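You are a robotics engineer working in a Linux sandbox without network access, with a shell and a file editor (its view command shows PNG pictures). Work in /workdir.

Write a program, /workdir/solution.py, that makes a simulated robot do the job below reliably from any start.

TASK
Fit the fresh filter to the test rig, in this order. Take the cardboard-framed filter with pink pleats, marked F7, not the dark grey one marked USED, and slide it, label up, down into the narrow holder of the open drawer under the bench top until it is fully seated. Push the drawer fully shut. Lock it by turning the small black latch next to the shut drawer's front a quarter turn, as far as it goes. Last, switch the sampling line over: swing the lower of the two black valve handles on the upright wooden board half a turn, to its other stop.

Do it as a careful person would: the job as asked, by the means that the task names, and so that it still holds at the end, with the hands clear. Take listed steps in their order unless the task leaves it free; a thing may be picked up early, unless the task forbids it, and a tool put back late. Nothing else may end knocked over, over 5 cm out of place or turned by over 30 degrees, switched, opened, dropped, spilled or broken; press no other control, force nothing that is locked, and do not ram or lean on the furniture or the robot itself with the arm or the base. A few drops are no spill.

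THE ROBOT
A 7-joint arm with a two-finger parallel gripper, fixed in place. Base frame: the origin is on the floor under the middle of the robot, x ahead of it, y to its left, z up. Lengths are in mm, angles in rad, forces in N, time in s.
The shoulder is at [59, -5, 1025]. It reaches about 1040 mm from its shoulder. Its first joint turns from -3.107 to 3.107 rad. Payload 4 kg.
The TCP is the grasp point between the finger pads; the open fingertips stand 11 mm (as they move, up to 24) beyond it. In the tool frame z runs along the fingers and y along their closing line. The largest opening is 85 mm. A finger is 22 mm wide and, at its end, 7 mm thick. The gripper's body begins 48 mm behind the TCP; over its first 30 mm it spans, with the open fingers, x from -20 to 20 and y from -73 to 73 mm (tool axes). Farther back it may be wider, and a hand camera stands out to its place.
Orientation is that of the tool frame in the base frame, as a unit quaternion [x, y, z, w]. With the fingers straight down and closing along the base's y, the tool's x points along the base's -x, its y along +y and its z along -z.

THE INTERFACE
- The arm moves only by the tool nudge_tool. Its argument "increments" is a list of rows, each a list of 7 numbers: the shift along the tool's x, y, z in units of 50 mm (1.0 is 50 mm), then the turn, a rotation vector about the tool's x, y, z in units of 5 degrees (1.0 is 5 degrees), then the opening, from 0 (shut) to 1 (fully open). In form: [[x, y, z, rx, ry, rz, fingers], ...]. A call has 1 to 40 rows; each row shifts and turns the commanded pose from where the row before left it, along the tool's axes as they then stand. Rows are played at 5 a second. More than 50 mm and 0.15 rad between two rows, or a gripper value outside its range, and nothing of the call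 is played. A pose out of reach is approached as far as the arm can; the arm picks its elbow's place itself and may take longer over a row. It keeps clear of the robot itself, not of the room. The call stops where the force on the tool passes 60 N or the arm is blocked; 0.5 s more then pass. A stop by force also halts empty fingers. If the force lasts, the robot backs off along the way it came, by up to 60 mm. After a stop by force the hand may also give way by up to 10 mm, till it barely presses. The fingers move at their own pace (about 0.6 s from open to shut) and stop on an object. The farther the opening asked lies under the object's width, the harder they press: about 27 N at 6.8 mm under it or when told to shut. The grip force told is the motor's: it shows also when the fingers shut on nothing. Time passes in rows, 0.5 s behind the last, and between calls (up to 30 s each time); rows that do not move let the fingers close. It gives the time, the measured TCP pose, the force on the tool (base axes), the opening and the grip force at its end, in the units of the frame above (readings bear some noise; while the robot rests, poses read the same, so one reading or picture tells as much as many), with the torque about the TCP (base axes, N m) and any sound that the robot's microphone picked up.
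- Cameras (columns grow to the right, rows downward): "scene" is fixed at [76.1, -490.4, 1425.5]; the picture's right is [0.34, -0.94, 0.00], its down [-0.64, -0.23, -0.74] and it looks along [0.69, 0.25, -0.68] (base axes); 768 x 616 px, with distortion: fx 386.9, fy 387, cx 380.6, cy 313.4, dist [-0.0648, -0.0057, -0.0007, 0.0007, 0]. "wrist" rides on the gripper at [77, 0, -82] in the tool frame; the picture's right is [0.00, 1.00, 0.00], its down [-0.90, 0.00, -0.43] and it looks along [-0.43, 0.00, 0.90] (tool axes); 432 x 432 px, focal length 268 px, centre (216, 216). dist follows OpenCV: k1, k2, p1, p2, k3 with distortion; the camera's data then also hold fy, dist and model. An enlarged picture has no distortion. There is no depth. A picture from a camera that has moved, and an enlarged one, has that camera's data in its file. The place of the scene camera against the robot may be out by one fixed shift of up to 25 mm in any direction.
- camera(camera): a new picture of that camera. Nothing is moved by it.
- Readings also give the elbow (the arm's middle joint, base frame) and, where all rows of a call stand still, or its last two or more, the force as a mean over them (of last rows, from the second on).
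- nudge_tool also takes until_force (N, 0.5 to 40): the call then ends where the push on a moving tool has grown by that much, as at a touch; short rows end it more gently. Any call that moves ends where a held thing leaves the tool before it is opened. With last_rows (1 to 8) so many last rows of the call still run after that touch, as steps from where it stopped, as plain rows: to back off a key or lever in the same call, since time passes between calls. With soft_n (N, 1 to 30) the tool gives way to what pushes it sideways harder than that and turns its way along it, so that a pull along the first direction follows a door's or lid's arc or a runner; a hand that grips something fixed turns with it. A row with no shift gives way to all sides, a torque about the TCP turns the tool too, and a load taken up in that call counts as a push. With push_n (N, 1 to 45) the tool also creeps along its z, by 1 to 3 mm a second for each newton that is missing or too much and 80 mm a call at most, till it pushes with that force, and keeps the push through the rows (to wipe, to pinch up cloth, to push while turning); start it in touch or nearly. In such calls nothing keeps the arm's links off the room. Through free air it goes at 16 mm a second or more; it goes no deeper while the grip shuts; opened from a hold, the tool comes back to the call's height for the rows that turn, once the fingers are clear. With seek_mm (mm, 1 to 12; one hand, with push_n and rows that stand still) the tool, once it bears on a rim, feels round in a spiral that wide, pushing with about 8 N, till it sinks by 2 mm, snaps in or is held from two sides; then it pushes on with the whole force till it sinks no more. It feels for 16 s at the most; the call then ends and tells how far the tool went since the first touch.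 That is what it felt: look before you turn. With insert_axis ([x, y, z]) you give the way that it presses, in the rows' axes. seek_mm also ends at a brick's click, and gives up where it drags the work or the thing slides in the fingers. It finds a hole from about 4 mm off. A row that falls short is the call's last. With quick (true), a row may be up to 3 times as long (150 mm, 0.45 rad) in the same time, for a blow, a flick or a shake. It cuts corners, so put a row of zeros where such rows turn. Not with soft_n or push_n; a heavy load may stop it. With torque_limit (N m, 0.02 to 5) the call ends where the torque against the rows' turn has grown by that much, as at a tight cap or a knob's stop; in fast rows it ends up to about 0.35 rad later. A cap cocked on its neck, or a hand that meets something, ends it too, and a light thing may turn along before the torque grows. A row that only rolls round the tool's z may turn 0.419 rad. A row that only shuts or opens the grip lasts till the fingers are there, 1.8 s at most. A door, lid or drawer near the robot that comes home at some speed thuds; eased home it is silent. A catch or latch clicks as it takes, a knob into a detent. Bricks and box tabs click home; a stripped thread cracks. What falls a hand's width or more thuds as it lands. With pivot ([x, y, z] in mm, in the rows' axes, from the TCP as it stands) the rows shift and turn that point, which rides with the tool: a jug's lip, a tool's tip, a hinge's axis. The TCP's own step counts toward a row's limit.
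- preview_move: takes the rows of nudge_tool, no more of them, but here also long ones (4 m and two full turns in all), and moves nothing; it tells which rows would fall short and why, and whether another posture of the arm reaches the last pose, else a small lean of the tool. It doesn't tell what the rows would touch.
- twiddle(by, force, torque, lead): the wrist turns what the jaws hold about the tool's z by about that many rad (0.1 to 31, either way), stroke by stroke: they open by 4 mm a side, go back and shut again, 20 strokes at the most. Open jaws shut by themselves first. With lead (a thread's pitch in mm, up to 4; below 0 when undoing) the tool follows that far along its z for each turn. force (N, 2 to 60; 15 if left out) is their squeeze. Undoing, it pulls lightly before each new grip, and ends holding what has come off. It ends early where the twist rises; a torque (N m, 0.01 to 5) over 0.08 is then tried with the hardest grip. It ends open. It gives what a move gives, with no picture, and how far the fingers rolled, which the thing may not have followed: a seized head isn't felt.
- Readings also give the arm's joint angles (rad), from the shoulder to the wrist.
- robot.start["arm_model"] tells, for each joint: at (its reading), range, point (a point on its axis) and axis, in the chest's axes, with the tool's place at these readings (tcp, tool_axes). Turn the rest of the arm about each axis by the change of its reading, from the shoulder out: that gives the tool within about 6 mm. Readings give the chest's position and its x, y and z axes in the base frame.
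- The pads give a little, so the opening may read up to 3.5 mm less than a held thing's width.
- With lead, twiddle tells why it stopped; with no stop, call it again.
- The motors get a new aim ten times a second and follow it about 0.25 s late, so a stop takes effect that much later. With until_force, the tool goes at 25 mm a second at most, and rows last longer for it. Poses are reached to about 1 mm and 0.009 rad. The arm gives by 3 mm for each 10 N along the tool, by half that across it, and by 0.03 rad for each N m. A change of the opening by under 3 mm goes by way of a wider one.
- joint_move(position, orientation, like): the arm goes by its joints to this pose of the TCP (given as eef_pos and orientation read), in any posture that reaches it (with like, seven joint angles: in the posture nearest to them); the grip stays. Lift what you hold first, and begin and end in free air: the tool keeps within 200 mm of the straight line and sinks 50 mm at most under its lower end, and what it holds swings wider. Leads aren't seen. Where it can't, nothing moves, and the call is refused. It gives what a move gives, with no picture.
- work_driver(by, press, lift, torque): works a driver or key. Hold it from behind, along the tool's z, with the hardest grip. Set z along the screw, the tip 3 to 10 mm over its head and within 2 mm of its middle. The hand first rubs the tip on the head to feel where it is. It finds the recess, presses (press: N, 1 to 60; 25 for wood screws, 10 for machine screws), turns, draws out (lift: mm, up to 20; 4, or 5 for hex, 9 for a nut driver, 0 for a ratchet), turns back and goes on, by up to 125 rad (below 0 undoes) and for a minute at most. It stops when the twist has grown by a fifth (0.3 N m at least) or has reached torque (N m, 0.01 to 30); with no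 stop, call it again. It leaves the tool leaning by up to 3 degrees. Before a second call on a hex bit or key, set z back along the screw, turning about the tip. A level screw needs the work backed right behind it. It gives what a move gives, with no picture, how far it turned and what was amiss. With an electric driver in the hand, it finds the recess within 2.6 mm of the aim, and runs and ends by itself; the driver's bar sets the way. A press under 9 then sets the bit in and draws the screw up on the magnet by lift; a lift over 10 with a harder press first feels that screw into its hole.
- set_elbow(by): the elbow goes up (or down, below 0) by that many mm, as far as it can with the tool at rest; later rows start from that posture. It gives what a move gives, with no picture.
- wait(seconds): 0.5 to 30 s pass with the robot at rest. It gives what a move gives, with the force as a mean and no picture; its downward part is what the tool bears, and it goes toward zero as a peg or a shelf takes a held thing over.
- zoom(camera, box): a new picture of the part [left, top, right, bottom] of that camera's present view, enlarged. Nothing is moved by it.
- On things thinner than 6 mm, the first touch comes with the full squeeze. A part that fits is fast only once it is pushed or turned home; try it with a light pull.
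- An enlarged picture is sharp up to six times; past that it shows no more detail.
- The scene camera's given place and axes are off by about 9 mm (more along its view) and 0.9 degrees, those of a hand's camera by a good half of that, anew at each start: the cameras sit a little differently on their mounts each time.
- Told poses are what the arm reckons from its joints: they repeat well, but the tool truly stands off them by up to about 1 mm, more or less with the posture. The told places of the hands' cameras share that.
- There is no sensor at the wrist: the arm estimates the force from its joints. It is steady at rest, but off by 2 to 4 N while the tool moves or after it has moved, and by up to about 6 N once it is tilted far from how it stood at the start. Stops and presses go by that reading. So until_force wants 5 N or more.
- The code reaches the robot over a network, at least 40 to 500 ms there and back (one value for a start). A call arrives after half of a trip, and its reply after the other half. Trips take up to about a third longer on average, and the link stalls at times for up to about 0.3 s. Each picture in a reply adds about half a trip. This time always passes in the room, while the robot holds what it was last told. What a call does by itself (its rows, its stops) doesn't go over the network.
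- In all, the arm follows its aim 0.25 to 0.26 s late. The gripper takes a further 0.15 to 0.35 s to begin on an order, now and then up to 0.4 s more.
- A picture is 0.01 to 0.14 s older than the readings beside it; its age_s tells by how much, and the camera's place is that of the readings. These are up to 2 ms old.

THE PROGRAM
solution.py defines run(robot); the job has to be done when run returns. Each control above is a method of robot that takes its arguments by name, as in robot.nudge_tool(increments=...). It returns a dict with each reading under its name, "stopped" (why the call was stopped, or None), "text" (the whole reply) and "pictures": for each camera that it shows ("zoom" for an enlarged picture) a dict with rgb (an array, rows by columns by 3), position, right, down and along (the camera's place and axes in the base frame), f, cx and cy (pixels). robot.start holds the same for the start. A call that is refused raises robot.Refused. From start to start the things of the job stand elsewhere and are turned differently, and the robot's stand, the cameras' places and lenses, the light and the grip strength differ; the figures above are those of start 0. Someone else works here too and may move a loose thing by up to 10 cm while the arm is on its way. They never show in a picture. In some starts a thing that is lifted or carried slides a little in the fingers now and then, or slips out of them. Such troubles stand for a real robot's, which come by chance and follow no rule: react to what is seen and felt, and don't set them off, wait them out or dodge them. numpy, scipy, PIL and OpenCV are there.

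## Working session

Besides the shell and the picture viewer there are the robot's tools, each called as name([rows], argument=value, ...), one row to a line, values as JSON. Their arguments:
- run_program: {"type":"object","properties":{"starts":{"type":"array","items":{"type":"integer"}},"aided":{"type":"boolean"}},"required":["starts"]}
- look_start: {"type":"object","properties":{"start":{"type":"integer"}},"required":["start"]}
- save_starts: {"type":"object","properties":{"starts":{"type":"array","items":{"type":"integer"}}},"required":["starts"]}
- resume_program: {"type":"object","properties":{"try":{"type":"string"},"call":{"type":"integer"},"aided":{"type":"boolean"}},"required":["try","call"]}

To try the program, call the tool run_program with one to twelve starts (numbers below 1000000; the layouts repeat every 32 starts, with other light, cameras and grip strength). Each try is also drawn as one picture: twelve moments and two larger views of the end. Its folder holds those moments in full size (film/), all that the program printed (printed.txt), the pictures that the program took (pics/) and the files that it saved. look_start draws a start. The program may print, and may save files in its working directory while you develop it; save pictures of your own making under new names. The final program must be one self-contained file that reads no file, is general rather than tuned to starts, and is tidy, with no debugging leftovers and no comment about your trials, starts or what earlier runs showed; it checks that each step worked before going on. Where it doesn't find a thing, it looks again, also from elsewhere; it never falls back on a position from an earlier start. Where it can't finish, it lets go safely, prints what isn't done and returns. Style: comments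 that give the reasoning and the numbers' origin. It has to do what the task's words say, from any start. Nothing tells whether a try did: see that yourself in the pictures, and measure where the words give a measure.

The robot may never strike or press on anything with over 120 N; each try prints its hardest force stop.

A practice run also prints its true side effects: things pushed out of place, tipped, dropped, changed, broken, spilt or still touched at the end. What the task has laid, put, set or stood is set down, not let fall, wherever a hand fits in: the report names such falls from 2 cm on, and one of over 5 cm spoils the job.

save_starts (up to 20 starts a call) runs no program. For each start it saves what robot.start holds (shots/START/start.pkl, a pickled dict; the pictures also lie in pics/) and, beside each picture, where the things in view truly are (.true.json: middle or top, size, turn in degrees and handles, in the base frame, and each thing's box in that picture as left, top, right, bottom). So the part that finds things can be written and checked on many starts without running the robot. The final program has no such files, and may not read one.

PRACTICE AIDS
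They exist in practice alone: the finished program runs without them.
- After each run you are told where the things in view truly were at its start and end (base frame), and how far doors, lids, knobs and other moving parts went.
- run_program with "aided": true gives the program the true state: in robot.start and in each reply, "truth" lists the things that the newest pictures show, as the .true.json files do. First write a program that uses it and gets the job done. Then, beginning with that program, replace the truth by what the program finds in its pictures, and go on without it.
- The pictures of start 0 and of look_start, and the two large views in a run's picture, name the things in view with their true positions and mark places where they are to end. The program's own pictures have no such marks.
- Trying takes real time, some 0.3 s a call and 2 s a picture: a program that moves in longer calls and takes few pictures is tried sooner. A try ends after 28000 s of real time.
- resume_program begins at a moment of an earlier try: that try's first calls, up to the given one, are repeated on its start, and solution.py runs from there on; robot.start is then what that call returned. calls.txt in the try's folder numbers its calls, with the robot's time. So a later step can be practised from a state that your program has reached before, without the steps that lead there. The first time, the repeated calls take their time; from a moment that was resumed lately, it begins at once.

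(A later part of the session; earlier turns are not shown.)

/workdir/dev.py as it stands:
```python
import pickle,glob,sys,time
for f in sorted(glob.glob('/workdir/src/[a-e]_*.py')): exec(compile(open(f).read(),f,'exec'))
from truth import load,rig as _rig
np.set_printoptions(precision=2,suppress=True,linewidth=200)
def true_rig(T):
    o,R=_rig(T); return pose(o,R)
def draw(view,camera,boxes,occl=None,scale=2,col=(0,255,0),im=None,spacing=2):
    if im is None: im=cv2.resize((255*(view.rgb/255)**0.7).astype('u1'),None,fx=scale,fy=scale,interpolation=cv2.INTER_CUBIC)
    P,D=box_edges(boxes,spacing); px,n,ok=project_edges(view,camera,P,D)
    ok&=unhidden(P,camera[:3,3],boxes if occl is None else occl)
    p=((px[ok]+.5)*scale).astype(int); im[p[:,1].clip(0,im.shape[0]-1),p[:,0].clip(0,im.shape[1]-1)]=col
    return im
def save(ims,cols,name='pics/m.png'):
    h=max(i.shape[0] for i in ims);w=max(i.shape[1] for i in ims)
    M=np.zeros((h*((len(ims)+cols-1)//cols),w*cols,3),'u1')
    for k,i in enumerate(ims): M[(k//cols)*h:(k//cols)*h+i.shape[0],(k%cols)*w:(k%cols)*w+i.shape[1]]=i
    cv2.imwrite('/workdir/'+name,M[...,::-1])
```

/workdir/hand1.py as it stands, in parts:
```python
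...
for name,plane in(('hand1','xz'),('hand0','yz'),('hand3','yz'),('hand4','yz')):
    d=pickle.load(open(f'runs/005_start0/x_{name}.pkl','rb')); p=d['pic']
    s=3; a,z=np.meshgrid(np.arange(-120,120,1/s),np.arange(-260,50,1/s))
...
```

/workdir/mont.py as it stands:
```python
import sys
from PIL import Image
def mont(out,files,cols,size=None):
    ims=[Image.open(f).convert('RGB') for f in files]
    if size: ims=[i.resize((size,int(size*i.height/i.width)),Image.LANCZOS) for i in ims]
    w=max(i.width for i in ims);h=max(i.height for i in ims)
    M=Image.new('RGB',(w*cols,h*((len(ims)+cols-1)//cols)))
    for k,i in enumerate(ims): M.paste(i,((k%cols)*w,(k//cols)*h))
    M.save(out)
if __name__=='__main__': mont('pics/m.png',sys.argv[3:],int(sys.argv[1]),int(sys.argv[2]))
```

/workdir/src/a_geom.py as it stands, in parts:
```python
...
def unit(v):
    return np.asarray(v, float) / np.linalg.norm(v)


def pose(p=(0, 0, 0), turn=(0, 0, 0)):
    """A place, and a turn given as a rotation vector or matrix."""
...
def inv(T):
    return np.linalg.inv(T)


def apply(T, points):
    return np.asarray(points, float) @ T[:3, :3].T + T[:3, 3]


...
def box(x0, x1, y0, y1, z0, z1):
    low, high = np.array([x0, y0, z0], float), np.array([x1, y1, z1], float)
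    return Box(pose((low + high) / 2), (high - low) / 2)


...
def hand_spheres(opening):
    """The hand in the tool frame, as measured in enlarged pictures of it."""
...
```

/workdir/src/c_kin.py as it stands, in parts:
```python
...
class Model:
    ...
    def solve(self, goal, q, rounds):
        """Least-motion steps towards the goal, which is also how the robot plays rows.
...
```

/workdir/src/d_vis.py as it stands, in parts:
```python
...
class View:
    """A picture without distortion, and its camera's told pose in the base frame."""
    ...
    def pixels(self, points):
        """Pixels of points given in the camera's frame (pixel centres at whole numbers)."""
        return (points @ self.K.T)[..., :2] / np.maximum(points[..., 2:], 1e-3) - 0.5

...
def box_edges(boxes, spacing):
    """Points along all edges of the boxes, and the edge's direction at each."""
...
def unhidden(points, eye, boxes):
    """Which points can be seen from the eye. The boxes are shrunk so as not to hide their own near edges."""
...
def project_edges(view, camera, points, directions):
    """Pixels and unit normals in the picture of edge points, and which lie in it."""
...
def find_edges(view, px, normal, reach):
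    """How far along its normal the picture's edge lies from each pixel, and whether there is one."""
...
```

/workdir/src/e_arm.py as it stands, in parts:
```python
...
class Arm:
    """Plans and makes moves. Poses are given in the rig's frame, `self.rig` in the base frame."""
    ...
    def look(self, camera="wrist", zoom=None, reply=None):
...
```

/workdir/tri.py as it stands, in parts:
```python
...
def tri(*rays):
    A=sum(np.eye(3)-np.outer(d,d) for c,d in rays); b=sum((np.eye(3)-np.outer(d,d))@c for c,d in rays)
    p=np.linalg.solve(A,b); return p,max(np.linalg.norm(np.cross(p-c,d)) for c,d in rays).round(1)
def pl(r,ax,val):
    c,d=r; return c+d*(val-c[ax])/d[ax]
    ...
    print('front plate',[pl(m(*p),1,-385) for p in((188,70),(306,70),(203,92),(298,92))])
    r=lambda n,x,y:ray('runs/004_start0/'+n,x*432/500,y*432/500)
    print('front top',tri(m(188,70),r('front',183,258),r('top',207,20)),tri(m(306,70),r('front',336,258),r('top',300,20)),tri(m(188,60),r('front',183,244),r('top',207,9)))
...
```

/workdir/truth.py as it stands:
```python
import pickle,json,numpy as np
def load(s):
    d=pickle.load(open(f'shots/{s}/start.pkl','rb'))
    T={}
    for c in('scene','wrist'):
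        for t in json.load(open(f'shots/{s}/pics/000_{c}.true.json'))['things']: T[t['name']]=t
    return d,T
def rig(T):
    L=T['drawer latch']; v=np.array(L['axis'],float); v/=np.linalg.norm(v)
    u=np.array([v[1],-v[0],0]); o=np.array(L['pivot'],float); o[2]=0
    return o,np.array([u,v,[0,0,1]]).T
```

run_program(starts=[9,12,2], aided=true)

```text
start 9: the program ran to its end; ended at 121 s after 53 calls; force stops 0; side effects: none; picture: runs/006_start9/film.png
truly, at the start (base frame, mm): fine filter middle [793.0, 261.0, 950.0], turned -45.0 degrees; holder in the filter drawer top [612.0, 117.0, 695.0], turned -45.0 degrees; filter drawer middle [541.0, 48.0, 717.0], slid to 390.0 (shut 0.0, open 390.0); drawer latch middle [733.0, 145.0, 755.0], turned to 90.0 degrees (shut 0.0, open 90.0); lower sample valve middle [665.0, 471.0, 972.0], turned to -90.0 degrees (shut -90.0, open 90.0)
truly, at the end (base frame, mm): fine filter middle [793.0, 261.0, 950.0], turned -45.0 degrees; filter drawer middle [541.0, 48.0, 717.0], slid to 390.0 (shut 0.0, open 390.0); drawer latch middle [733.0, 145.0, 755.0], turned to 90.0 degrees (shut 0.0, open 90.0); lower sample valve middle [665.0, 471.0, 972.0], turned to -90.0 degrees (shut -90.0, open 90.0); upper pressure valve middle [653.0, 482.0, 1089.0], turned to 90.0 degrees (shut -90.0, open 90.0); valve board middle [688.0, 513.0, 1018.0], turned -45.0 degrees; downstream earth lead middle [831.0, 467.0, 995.0]; downstream pressure tube middle [886.0, 349.0, 1099.0]; downstream sample tube middle [918.0, 311.0, 1041.0]; downstream earth clip middle [968.0, 356.0, 995.0], turned -45.0 degrees; upstream sample tube middle [589.0, 681.0, 1074.0]; downstream probe carriage middle [1013.0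, 298.0, 997.0], slid to -0.0 (shut -20.0, open 40.0); board earth lead middle [599.0, 676.0, 913.0]; downstream probe stand middle [1014.0, 354.0, 1025.0], turned -45.0 degrees; upstream clamp knob middle [564.0, 720.0, 1006.0], turned to 0.0 degrees (shut 0.0, open 180.0); port cap middle [932.0, 604.0, 990.0], turned -45.0 degrees
truly, parts that move: filter drawer slides from 0 (shut) to 390 (open) mm: 390 at the start, 390 to 390 on the way, 390 at the end; drawer latch turns from 0 (shut) to 90 (open) degrees: 90 at the start, 90 to 90 on the way, 90 at the end; lower sample valve turns from -90 (shut) to 90 (open) degrees: -90 at the start, -90 to -90 on the way, -90 at the end; upper pressure valve turns from -90 (shut) to 90 (open) degrees: 90 at the start, 90 to 90 on the way, 90 at the end; upstream clamp knob turns from 0 (shut) to 180 (open) degrees: 0 at the start, 0 to 0 on the way, 0 at the end; downstream clamp knob turns from 0 (shut) to 180 (open) degrees: 0 at the start, 0 to 0 on the way, 0 at the end; downstream probe carriage slides from -20 (shut) to 40 (open) mm: -0 at the start, -0 to -0 on the way, -0 at the end; upstream probe carriage slides from -20 (shut) to 40 (open) mm: -0 at the start, -0 to -0 on the way, -0 at the end
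 t 0.0 at [-462.7 -258.6 1185.3] F [0. 0. 0.] M [0.0, 0.0, 0.0] op 85.2 0.0 q [1.13, 0.07, 0.1, 1.34, -0.01, 1.73, 2.11] None []
a t 18.8 at [ -66.3 -263.1 1009.8] F [ 0.1  1.3 -0.2] M [-0.28, 0.14, -0.03] op 85.2 0.0 q [0.72, 0.58, 1.08, 1.46, 2.73, -1.45, 1.15] None []
b t 22.1 at [ -66.5 -138.2  926.2] F [-1.1 -1.2  1.1] M [0.23, -0.07, -0.05] op 85.2 0.1 q [0.65, 0.9, 0.95, 1.14, 2.59, -1.52, 0.96] None []
c t 38.0 at [-100.7 -141.8 1043.5] F [ 0.5 -0.2  2.2] M [-0.04, 0.3, 0.05] op 85.2 0.0 q [0.56, 0.36, 0.13, 1.52, 0.39, 1.07, -1.4] None []
c2 t 51.6 at [ -31.  -177.4  995.2] F [-0.5  0.6  3.2] M [-0.09, -0.26, 0.04] op 85.2 0.0 q [-0.11, 0.74, 0.09, 1.05, 2.66, -1.62, -0.51] None []
d there is no free way for the arm
e t 58.5 at [ -65.7 -269.3  942.3] F [-0.6  0.6  3.2] M [-0.57, -0.25, 0.03] op 85.2 0.1 q [-1.12, 0.62, -0.69, 2.26, 1.71, -0.62, -0.48] None []
f t 75.2 at [-200.  -383.7  891.7] F [-0.4  0.1 -0.1] M [-0.13, 0.04, 0.0] op 85.2 0.0 q [0.58, 0.82, -0.8, 2.47, -2.02, -1.53, -0.24] None []
g t 89.1 at [ -34.1 -166.6  837.5] F [-1.7 -1.   2.9] M [-0.59, -0.28, 0.05] op 85.2 0.0 q [-1.18, 1.67, -1.14, 2.14, -2.6, 0.34, -1.88] None []
h hand gap -12.671619508755043
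i there is no free way for the arm
j t 107.7 at [-288.1   30.4 1042.1] F [0.1 0.4 2.3] M [-0.53, -0.33, 0.12] op 85.2 0.0 q [-0.19, 0.88, -1.06, 2.23, -0.01, -1.0, 0.75] None []
k hand gap -0.2852046749364341
l t 119.1 at [-192.3   50.9 1059.3] F [-1.1  0.6  2.5] M [-0.4, -0.51, 0.02] op 85.2 0.1 q [-0.53, 1.36, -1.51, 1.41, 0.08, 0.62, 1.34] None []
m there is no free way for the arm
n there is no free way for the arm

start 12: the program ran to its end; ended at 65 s after 34 calls; force stops 0; side effects: none; picture: runs/006_start12/film.png
truly, at the start (base frame, mm): fine filter middle [283.0, 708.0, 950.0], turned 105.0 degrees; holder in the filter drawer top [400.0, 465.0, 695.0], turned 0.0 degrees; filter drawer middle [399.0, 367.0, 717.0], slid to 390.0 (shut 0.0, open 390.0); drawer latch middle [466.0, 571.0, 755.0], turned to 90.0 degrees (shut 0.0, open 90.0); lower sample valve middle [188.0, 753.0, 972.0], turned to -90.0 degrees (shut -90.0, open 90.0)
truly, at the end (base frame, mm): fine filter middle [283.0, 708.0, 950.0], turned 105.0 degrees; filter drawer middle [399.0, 367.0, 717.0], slid to 390.0 (shut 0.0, open 390.0); drawer latch middle [466.0, 571.0, 755.0], turned to 90.0 degrees (shut 0.0, open 90.0); lower sample valve middle [188.0, 753.0, 972.0], turned to -90.0 degrees (shut -90.0, open 90.0); upper pressure valve middle [171.0, 752.0, 1089.0], turned to 90.0 degrees (shut -90.0, open 90.0); clogged filter middle [444.0, 670.0, 950.0], turned 0.0 degrees; valve board middle [174.0, 799.0, 1018.0], turned 0.0 degrees; downstream earth lead middle [308.0, 868.0, 995.0]; downstream pressure tube middle [430.0, 823.0, 1099.0]; downstream sample tube middle [479.0, 819.0, 1041.0]; upstream sample tube middle [-15.0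, 848.0, 1074.0]; board earth lead middle [-4.0, 852.0, 913.0]; downstream probe stand middle [517.0, 917.0, 1025.0], turned 0.0 degrees; upstream clamp knob middle [-60.0, 858.0, 1006.0], turned to 0.0 degrees (shut 0.0, open 180.0); port cap middle [283.0, 1036.0, 990.0], turned 0.0 degrees; purge key middle [209.0, 1019.0, 920.0], slid to -0.0 (shut 0.0, open 2.0)
truly, parts that move: filter drawer slides from 0 (shut) to 390 (open) mm: 390 at the start, 390 to 390 on the way, 390 at the end; drawer latch turns from 0 (shut) to 90 (open) degrees: 90 at the start, 90 to 90 on the way, 90 at the end; lower sample valve turns from -90 (shut) to 90 (open) degrees: -90 at the start, -90 to -90 on the way, -90 at the end; upper pressure valve turns from -90 (shut) to 90 (open) degrees: 90 at the start, 90 to 90 on the way, 90 at the end; downstream probe carriage slides from -20 (shut) to 40 (open) mm: -0 at the start, -0 to -0 on the way, -0 at the end; downstream clamp knob turns from 0 (shut) to 180 (open) degrees: 0 at the start, 0 to 0 on the way, 0 at the end; upstream clamp knob turns from 0 (shut) to 180 (open) degrees: 0 at the start, 0 to 0 on the way, 0 at the end; purge key slides from 0 (shut) to 2 (open) mm: -0 at the start, -0 to -0 on the way, -0 at the end
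 t 0.0 at [-148.3 -380.6 1197. ] F [0. 0. 0.] M [0.0, 0.0, 0.0] op 85.1 0.0 q [0.65, 0.04, -0.01, 1.33, 0.0, 1.77, 2.48] None []
a t 14.9 at [ -66.2 -263.3 1010.6] F [-1.9 -1.5  1.7] M [0.4, -0.27, 0.04] op 85.1 0.1 q [0.33, 0.59, -0.83, 1.36, -2.66, -1.48, 0.4] None []
b t 18.1 at [ -65.8 -139.   926.4] F [-3.4 -1.7  0.4] M [0.18, -0.49, 0.19] op 85.1 0.1 q [0.66, 0.92, -0.77, 1.04, -2.5, -1.56, 0.25] None []
c t 23.4 at [ -99.8 -141.7 1042.9] F [-0.1 -1.6  2. ] M [0.35, 0.23, 0.28] op 85.1 0.0 q [0.46, 0.74, -1.37, 1.48, -1.96, -1.55, 1.28] None []
c2 t 31.9 at [ -31.4 -177.6  995.1] F [-1.7 -3.4  1.3] M [0.36, -0.3, -0.26] op 85.1 0.1 q [0.21, 1.1, -1.36, 0.9, -2.56, -1.71, -1.11] None []
d there is no free way for the arm
e t 38.7 at [ -65.9 -269.   941.9] F [-0.7 -1.  -0.9] M [0.24, 0.11, -0.18] op 85.1 0.1 q [-0.68, 1.16, -1.43, 2.16, -2.43, -0.25, -2.49] None []
f there is no free way for the arm
g t 42.0 at [ -33.5 -165.9  837.2] F [-0.9 -1.2 -0.4] M [0.0, 0.02, -0.02] op 85.1 0.0 q [-0.39, 1.57, -1.07, 2.06, -2.15, 0.32, -2.39] None []
h hand gap -12.671619508755043
i there is no free way for the arm
j t 58.0 at [-287.2   30.  1041.9] F [-0.6  0.  -1.5] M [-0.03, 0.21, -0.03] op 85.1 0.1 q [0.84, 0.62, -0.48, 2.23, 0.31, -1.02, 0.16] None []
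k hand gap -0.2852046749364341
l t 64.1 at [-191.6   51.1 1058.3] F [-1.  -1.3 -1.2] M [-0.04, 0.0, -0.29] op 85.1 0.1 q [0.91, 0.85, 0.25, 1.37, 1.53, -1.52, -0.94] None []
m there is no free way for the arm
n there is no free way for the arm

start 2: the program ran to its end; ended at 94 s after 26 calls; force stops 0; side effects: none; picture: runs/006_start2/film.png
truly, at the start (base frame, mm): fine filter middle [810.0, 61.0, 950.0], turned 47.0 degrees; holder in the filter drawer top [612.0, -95.0, 695.0], turned -45.0 degrees; filter drawer middle [541.0, -164.0, 717.0], slid to 390.0 (shut 0.0, open 390.0); drawer latch middle [733.0, -67.0, 755.0], turned to 90.0 degrees (shut 0.0, open 90.0); lower sample valve middle [665.0, 258.0, 972.0], turned to -90.0 degrees (shut -90.0, open 90.0); upper pressure valve middle [653.0, 270.0, 1089.0], turned to 90.0 degrees (shut -90.0, open 90.0); valve board middle [688.0, 301.0, 1018.0], turned -45.0 degrees; board earth clip middle [631.0, 364.0, 946.0], turned -45.0 degrees; upstream pressure tube middle [510.0, 505.0, 1090.0]; upstream sample tube middle [589.0, 469.0, 1074.0]
truly, at the end (base frame, mm): fine filter middle [810.0, 61.0, 950.0], turned 47.0 degrees; filter drawer middle [541.0, -164.0, 717.0], slid to 390.0 (shut 0.0, open 390.0); lower sample valve middle [665.0, 258.0, 972.0], turned to -90.0 degrees (shut -90.0, open 90.0); upper pressure valve middle [653.0, 270.0, 1089.0], turned to 90.0 degrees (shut -90.0, open 90.0); valve board middle [688.0, 301.0, 1018.0], turned -45.0 degrees; downstream earth lead middle [831.0, 255.0, 995.0]; downstream pressure tube middle [886.0, 137.0, 1099.0]; downstream sample tube middle [918.0, 99.0, 1041.0]; downstream earth clip middle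 [968.0, 144.0, 995.0], turned -45.0 degrees; upstream sample tube middle [589.0, 469.0, 1074.0]; downstream probe carriage middle [1013.0, 86.0, 997.0], slid to -0.0 (shut -20.0, open 40.0); clogged filter middle [925.0, -118.0, 950.0], turned -45.0 degrees; board earth lead middle [599.0, 464.0, 913.0]; downstream probe stand middle [1014.0, 142.0, 1025.0], turned -45.0 degrees; upstream clamp knob middle [564.0, 508.0, 1006.0], turned to 0.0 degrees (shut 0.0, open 180.0); port cap middle [933.0, 391.0, 990.0], turned -45.0 degrees
truly, parts that move: filter drawer slides from 0 (shut) to 390 (open) mm: 390 at the start, 390 to 390 on the way, 390 at the end; drawer latch turns from 0 (shut) to 90 (open) degrees: 90 at the start, 90 to 90 on the way, 90 at the end; lower sample valve turns from -90 (shut) to 90 (open) degrees: -90 at the start, -90 to -90 on the way, -90 at the end; upper pressure valve turns from -90 (shut) to 90 (open) degrees: 90 at the start, 90 to 90 on the way, 90 at the end; downstream probe carriage slides from -20 (shut) to 40 (open) mm: -0 at the start, -0 to -0 on the way, -0 at the end; downstream clamp knob turns from 0 (shut) to 180 (open) degrees: 0 at the start, 0 to 0 on the way, 0 at the end; upstream clamp knob turns from 0 (shut) to 180 (open) degrees: 0 at the start, 0 to 0 on the way, 0 at the end; upstream probe carriage slides from -20 (shut) to 40 (open) mm: -0 at the start, -0 to -0 on the way, -0 at the end
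 t 0.0 at [-379.8 -155.1 1150.2] F [0. 0. 0.] M [0.0, 0.0, 0.0] op 85.1 0.1 q [2.06, -0.32, 1.33, 1.54, 0.31, 1.67, 2.44] None []
a there is no free way for the arm
b there is no free way for the arm
c t 41.6 at [-100.5 -141.9 1043.3] F [ 2.5 -2.3 -0.6] M [0.35, 0.16, 0.08] op 85.1 0.1 q [2.18, -0.61, 1.69, 1.7, -2.08, -1.26, 1.64] None []
c2 t 49.5 at [ -31.8 -177.5  995.4] F [-1.8 -1.5  0.5] M [-0.01, -0.09, -0.13] op 85.1 0.0 q [2.4, -1.06, 2.17, 0.65, -2.76, -1.92, -0.62] None []
d there is no free way for the arm
e t 55.9 at [ -65.9 -268.8  942.2] F [-0.3  2.5 -1.8] M [0.06, -0.06, -0.01] op 85.1 0.0 q [1.4, -1.38, 1.58, 1.8, -2.63, -0.84, -2.04] None []
f there is no free way for the arm
g t 58.6 at [ -34.4 -165.6  837.2] F [-0.5  3.6 -1.9] M [0.08, 0.01, 0.07] op 85.1 0.1 q [1.54, -1.79, 1.76, 1.78, -2.69, -0.47, -1.69] None []
h hand gap -12.671619508755043
i there is no free way for the arm
j t 66.3 at [-288.3   30.3 1041.7] F [ 0.4  2.8 -1.5] M [0.01, 0.11, 0.14] op 85.1 0.2 q [2.07, -1.16, 1.7, 2.4, -2.92, 0.53, -2.11] None []
k hand gap -0.2852046749364341
l t 93.1 at [-191.7   51.3 1058.9] F [-2.4  2.7 -0.1] M [-0.23, 0.12, 0.19] op 85.1 0.0 q [2.26, -1.58, 1.3, 1.32, -2.72, -1.12, -1.97] None []
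m there is no free way for the arm
n there is no free way for the arm
```

```bash
cd /workdir; r=runs/006_start9; python3 mont.py 4 480 $r/x_{c,f,f_z,g_z,j,j_z,l,l_z}.png runs/006_start12/x_{c,j,j_z,l}.png
```

```text
(no output)
```

View /workdir/pics/m.png

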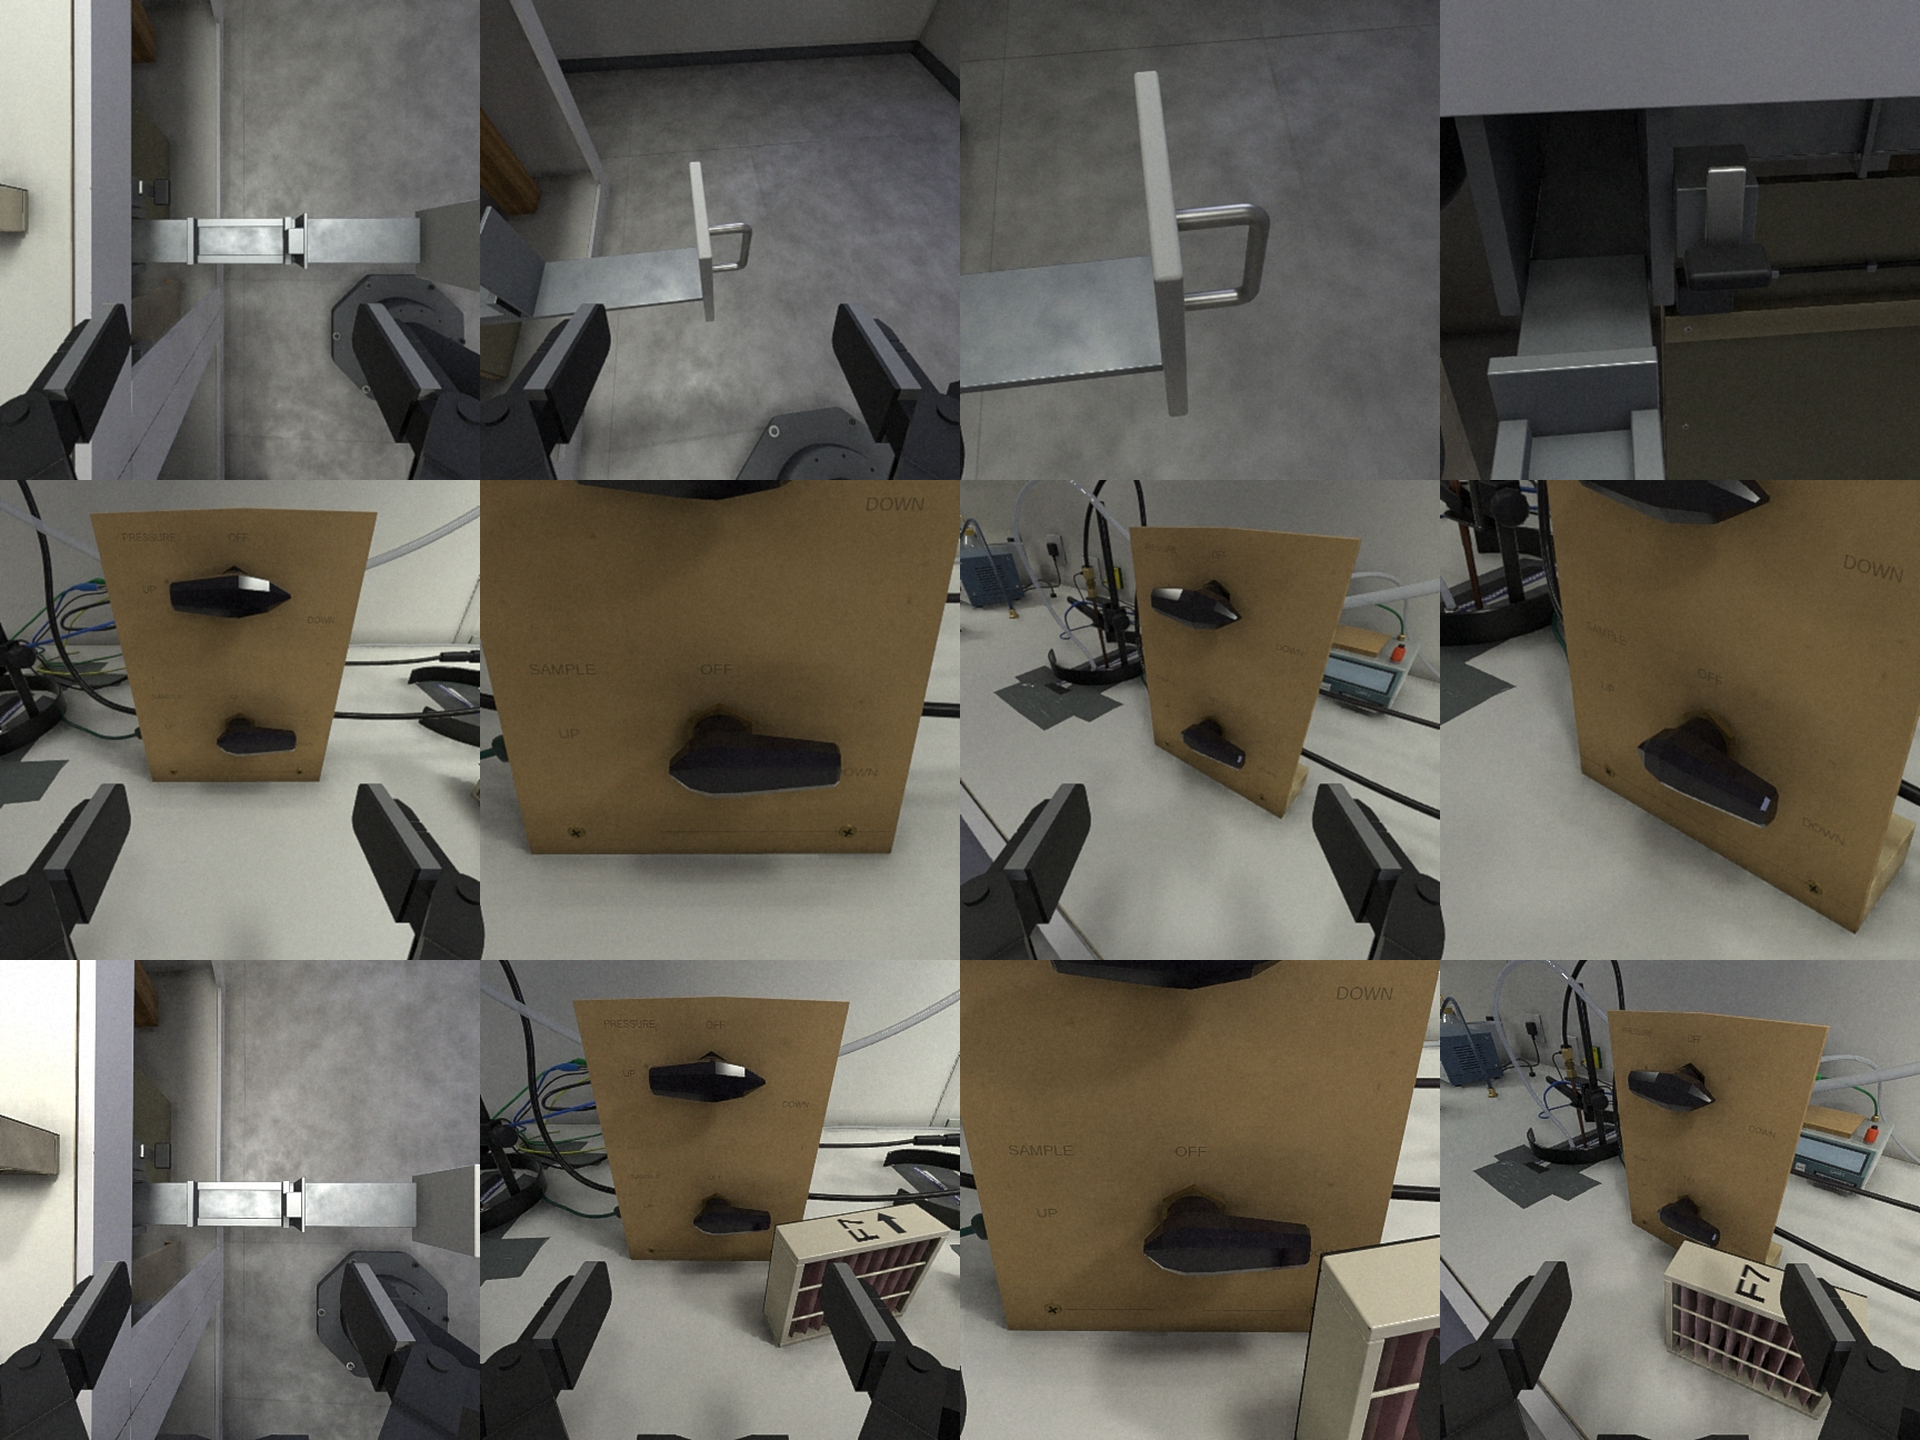

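```bash
cd /workdir; cat > ba1.py <<'E'
exec(open('dev.py').read())
import json
M=dict(tray=[-99,-33,-380,120,689,695],railL=[-99,-87,-180,-54,695,710],railR=[-45,-33,-180,-54,695,710],back=[-99,-33,-54,-46,695,736],fend=[-99,-33,-188,-180,695,736],
 post=[-81,-51,-198,-180,695,795],plate=[-99,-33,-202,-198,695,795],front=[-120,-20,-389,-380,685,815],
 apron=[-310,765,-3,20,820,900],apronL=[-1000,-310,-3,20,820,900],legA=[-310,-225,-3,20,0,820],legB=[-395,-310,-3,20,0,820],legC=[680,765,-3,20,0,820],sill=[-225,680,-3,20,0,85],top=[-1000,765,20,550,880,900],
 board=[-382,-202,186,189,900,1133],knob=[-18,18,-23,-5,744,756],tongue=[-7,7,-2,1,750,793],wallL=[-112,-102,20,200,680,820],wallR=[-30,-20,20,200,680,820],block=[-18,18,12,50,730,775],
 padL=[-11,11,-49,-42.5,-26,11],padR=[-11,11,42.5,49,-26,11])
names=list(M); x0=np.array([M[n] for n in names],float)
V=[];keys=[]
for run in ['004_start0','005_start0','006_start9','006_start12','006_start2']:
    for f in sorted(glob.glob(f'runs/{run}/x_*.pkl')):
        n=f.split('x_')[1][:-4]
        if n.startswith(('scene','hand')) or (run[:3]=='005' and n[0] in 'klm'): continue
        d=pickle.load(open(f,'rb')); T=pose(d['p'],d['R']); h=hand_spheres(85); h=h[h[:,0]<30]
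        v=View(d['pic'],True,np.c_[apply(T,h[:,:3]),h[:,3]]); v2=View(d['pic'],True,np.zeros((0,4)))
        s=run.split('start')[1]
        if s not in keys: keys.append(s)
        V.append((v,v2,inv(pose(d['o'],d['Q'])),T,keys.index(s),run+n))
for s in range(32):
    d,T=load(s); a=Arm(type('R',(),{'start':d})); v=a.look('scene',reply=d); keys.append(f's{s}')
    V.append((v,None,inv(true_rig(T)),None,len(keys)-1,f'scene{s}'))
x=x0.copy(); H=np.zeros((len(keys),9))
sig=np.array([[4,4,5,.009,.009,.009,.5,.5,.5] if k[0]!='s' else [15,15,15,.016,.016,.016,.1,.1,.1] for k in keys])
def pts(x,idx,sp):
    P=[];D=[];J=[]
    for i in idx:
        b=box(*x[i]); p,d=box_edges([b],sp if b.half.max()<250 else 2.5*sp); f=(p-x[i][::2])/(x[i][1::2]-x[i][::2]); P.append(p);D.append(d);J.append(np.c_[np.full(len(p),i),f])
    return np.vstack(P),np.vstack(D),np.vstack(J)
def camof(W,v,h): return pose(h[6:])@W@v.told@pose(h[:3],h[3:6])
nb=len(names)
for it,reach in enumerate([14,14,10,10,8,6,5,4,3,3,2,2,2,2,2]):
    N=x.size+H.size; A=np.zeros((N,N)); g=np.zeros(N); allr=[]
    for v,v2,W,T,k,nm in V:
        for pads in (0,1):
            if pads and (v2 is None or nm.endswith('_z')): continue
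            idx=range(nb-2,nb) if pads else range(nb-2)
            P,D,J=pts(x,idx,4 if pads else 8 if v2 else 20); vv=v2 if pads else v
            cam=(lambda h:inv(T)@v.told@pose(h[:3],h[3:6])) if pads else (lambda h:camof(W,v,h))
            C=cam(H[k]); px,n,ok=project_edges(vv,C,P,D); ok&=unhidden(P,C[:3,3],[box(*x[i]) for i in idx])
            if pads: ok&=P[:,2]>-15
            if ok.sum()<5: continue
            P,D,J,px,n=P[ok],D[ok],J[ok],px[ok],n[ok]; off,f=find_edges(vv,px,n,reach*(2 if nm.endswith('_z') and it<8 else 1))
            P,J,px,n,off=P[f],J[f],px[f],n[f],off[f]
            Jm=np.zeros((len(P),N)); pr=lambda C,P:((vv.pixels(apply(inv(C),P))-px)*n).sum(1)
            for j in range(9):
                h=H[k].copy(); e=1e-4 if 3<=j<6 else .05; h[j]+=e; Jm[:,x.size+9*k+j]=pr(cam(h),P)/e
            if it>=4:
              for j in range(3):
                dd=pr(C,P+np.eye(3)[j]*.05)/.05; r=np.arange(len(P)); i=J[:,0].astype(int)
                Jm[r,6*i+2*j]=dd*(1-J[:,1+j]); Jm[r,6*i+2*j+1]=dd*J[:,1+j]
            w=1/(1+(off/(reach/3))**2)*(0.3 if pads and it>=8 else 0.01 if pads else 1); A+=Jm.T@(Jm*w[:,None]); g+=Jm.T@(w*off); allr.append(off)
    pw=np.r_[np.full(x.size,1/3**2),4/sig.ravel()**2]; cur=np.r_[(x-x0).ravel(),H.ravel()]
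    dx=np.linalg.solve(A+np.diag(pw),g-pw*cur); x+=dx[:x.size].reshape(x.shape); H+=dx[x.size:].reshape(H.shape)
print(np.median(np.abs(np.concatenate(allr))))
info=np.diag(A)[:x.size].reshape(x.shape)
for i,n in enumerate(names): print(n,' '.join(f'{a:.1f}'+('?' if w<3 else '') for a,w in zip(x[i],info[i])))
for k in range(4): print(keys[k],H[k,:3],np.degrees(H[k,3:6]),H[k,6:])
print('scene std',H[4:,:3].std(0),np.degrees(H[4:,3:6].std(0)))
B=[box(*b) for b in x[:-2]]; ims=[]
for v,v2,W,T,k,nm in V:
    if nm in('005_start0c_z','005_start0e_z','005_start0i_z','006_start9f_z','006_start9c','006_start9j','005_start0b'):
        im=draw(v,camof(W,v,H[k]),B,scale=1.5); ims.append(draw(v2,inv(T)@v.told@pose(H[k,:3],H[k,3:6]),[box(*b) for b in x[-2:]],im=im,scale=1.5,col=(255,0,0),spacing=.5))
    if nm in('scene2','scene22'): ims.append(draw(v,camof(W,v,H[k]),B,scale=1,spacing=6)[:,60:708])
save(ims,3); pickle.dump((names,x,keys,H),open('ba1.pkl','wb'))
E
time python3 ba1.py
```

```text
0.3701986195290973
tray -98.7 -33.5 -377.0 124.8 687.0 693.8
railL -98.7 -88.4 -179.0 -53.4 693.9 708.1
railR -44.2 -33.6 -179.5 -53.5 695.5 708.1
back -99.1 -33.0 -53.5 -45.3 695.9 736.7
fend -98.7 -33.5 -188.1 -179.8 695.4 736.2
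post -80.5 -51.6 -196.6 -180.0 694.2? 793.9
plate -99.0 -33.5 -201.1 -198.2 695.4 794.3
front -120.5 -22.3 -387.0 -377.5 681.9 815.9
apron -310.3 786.8 -2.7 20.0? 821.0 899.3
apronL -1005.9? -310.2 -2.9 20.0? 820.5 898.8
legA -305.1 -223.7 -2.5 14.2 1.0? 818.5
legB -399.1 -306.6 -1.0 15.6 -3.2? 817.3
legC 692.8 790.3 0.8 9.8 -3.9? 820.0?
sill -225.0? 684.4? -1.4 11.1 -0.3 99.6
top -1001.3? 784.7 14.4 556.4 880.0? 901.2
board -381.4 -203.4 191.6 191.9 900.0? 1134.7
knob -17.9 17.2 -24.0 -3.3 746.1 753.9
tongue -8.0 8.1 -1.4 -1.2 749.5? 792.9
wallL -111.0 -99.5 20.3 200.5? 687.6 819.3
wallR -32.0 -18.8 25.2 194.9? 685.6 819.3
block -18.7 18.9 19.1 57.5 730.1 770.3
padL -11.4 12.6 -48.2 -43.2 -26.0? 11.7
padR -11.4 12.6 42.7 47.9 -26.0? 11.5
0 [ 0.23  4.56 -1.76] [-0.38 -0.29  0.52] [ 0.13  0.2  -0.23]
9 [-1.01 -0.65  4.47] [0.31 0.22 0.07] [-0.37 -0.23  0.3 ]
12 [ 0.62 -1.85 -2.55] [ 0.22  0.21 -0.34] [ 0.45  0.4  -0.33]
2 [-5.7  -1.7  -3.84] [0.3  0.54 0.11] [-0.83 -0.59  0.11]
scene std [10.58 11.71 11.86] [0.53 0.42 0.53]
real	0m48.688s
user	1m31.018s
sys	0m1.819s
```

View /workdir/pics/m.png

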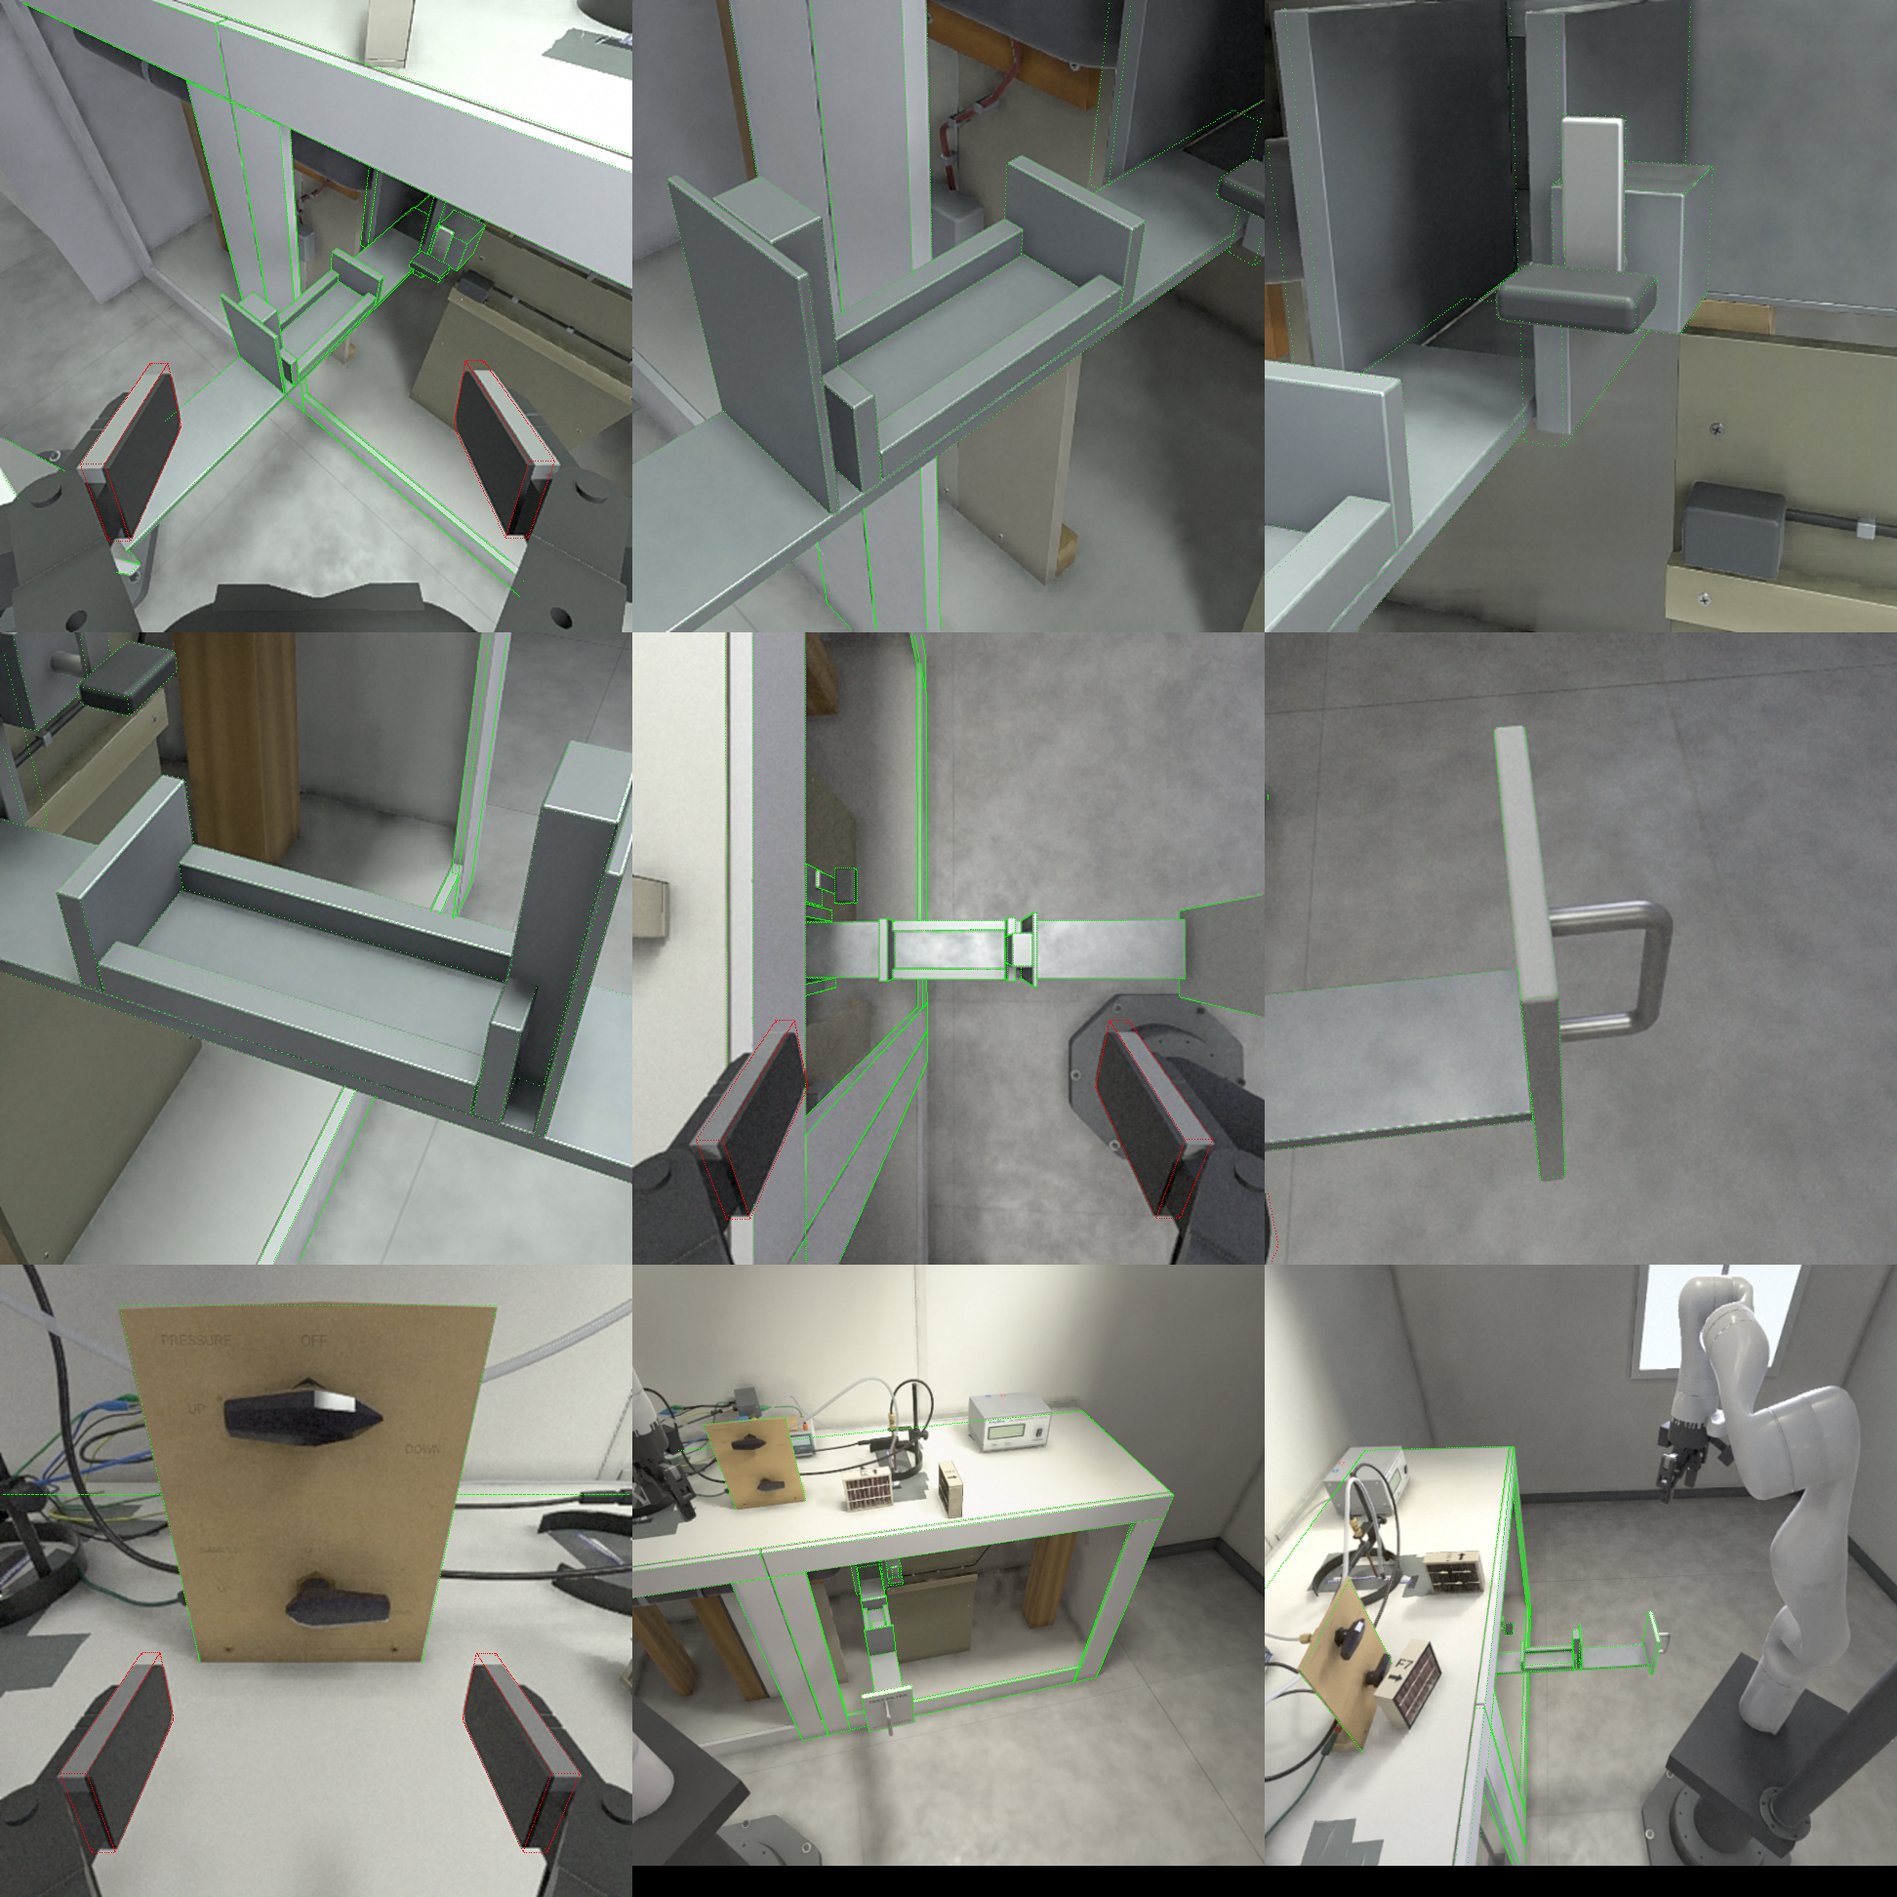

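```bash
cd /workdir; cat > t3.py <<'E'
exec(open('dev.py').read())
from tri import tri,pl
names,x,keys,H=pickle.load(open('ba1.pkl','rb'))
def cam(run,n):
    d=pickle.load(open(f'runs/{run}/x_{n}.pkl','rb')); v=View(d['pic'],True,np.zeros((0,4))); h=H[keys.index(run.split('start')[1])]
    return v,pose(h[6:])@inv(pose(d['o'],d['Q']))@v.told@pose(h[:3],h[3:6])
def r(run,n,a,b):
    v,C=cam(run,n); return C[:3,3],unit(C[:3,:3]@np.linalg.solve(v.K,[a*.9,b*.9,1]))
R='006_start9'
print('low tip',tri(r(R,'j_z',189,287),r(R,'l_z',198,268)))
print('low end',tri(r(R,'j_z',359,304),r(R,'l_z',331,343)),tri(r(R,'j_z',360,262),r(R,'l_z',336,313)))
print('up tip',tri(r(R,'j',291,116),r(R,'l',279,139)), 'up end',tri(r(R,'j',170,112),r(R,'l',191,113)))
print('handle',[pl(r(R,'f_z',*p),0,-76) for p in((218,216),(308,212),(297,300),(225,304))])
B=[box(-305,-246,157,173,962,982),box(-332,-264,155,173,1077,1101)]
ims=[]
for run,n in((R,'j_z'),(R,'l_z'),(R,'j'),(R,'l'),('004_start0','valve_z'),('006_start2','l_z')):
    v,C=cam(run,n); ims.append(draw(v,C,B,scale=1.3,spacing=1))
save(ims,3)
E
python3 t3.py
```

```text
low tip (array([-308.2,  165.1,  973. ]), np.float64(1.2))
low end (array([-240.8,  168.2,  964.2]), np.float64(0.8)) (array([-241.2,  170.3,  981.2]), np.float64(1.2))
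up tip (array([-256. ,  168.3, 1089.1]), np.float64(0.3)) up end (array([-332.5,  164.6, 1093.2]), np.float64(0.7))
handle [array([ -76. , -389.3,  787.8]), array([ -76. , -426.2,  784.5]), array([ -76. , -427.4,  708.9]), array([ -76. , -390.8,  713. ])]
```

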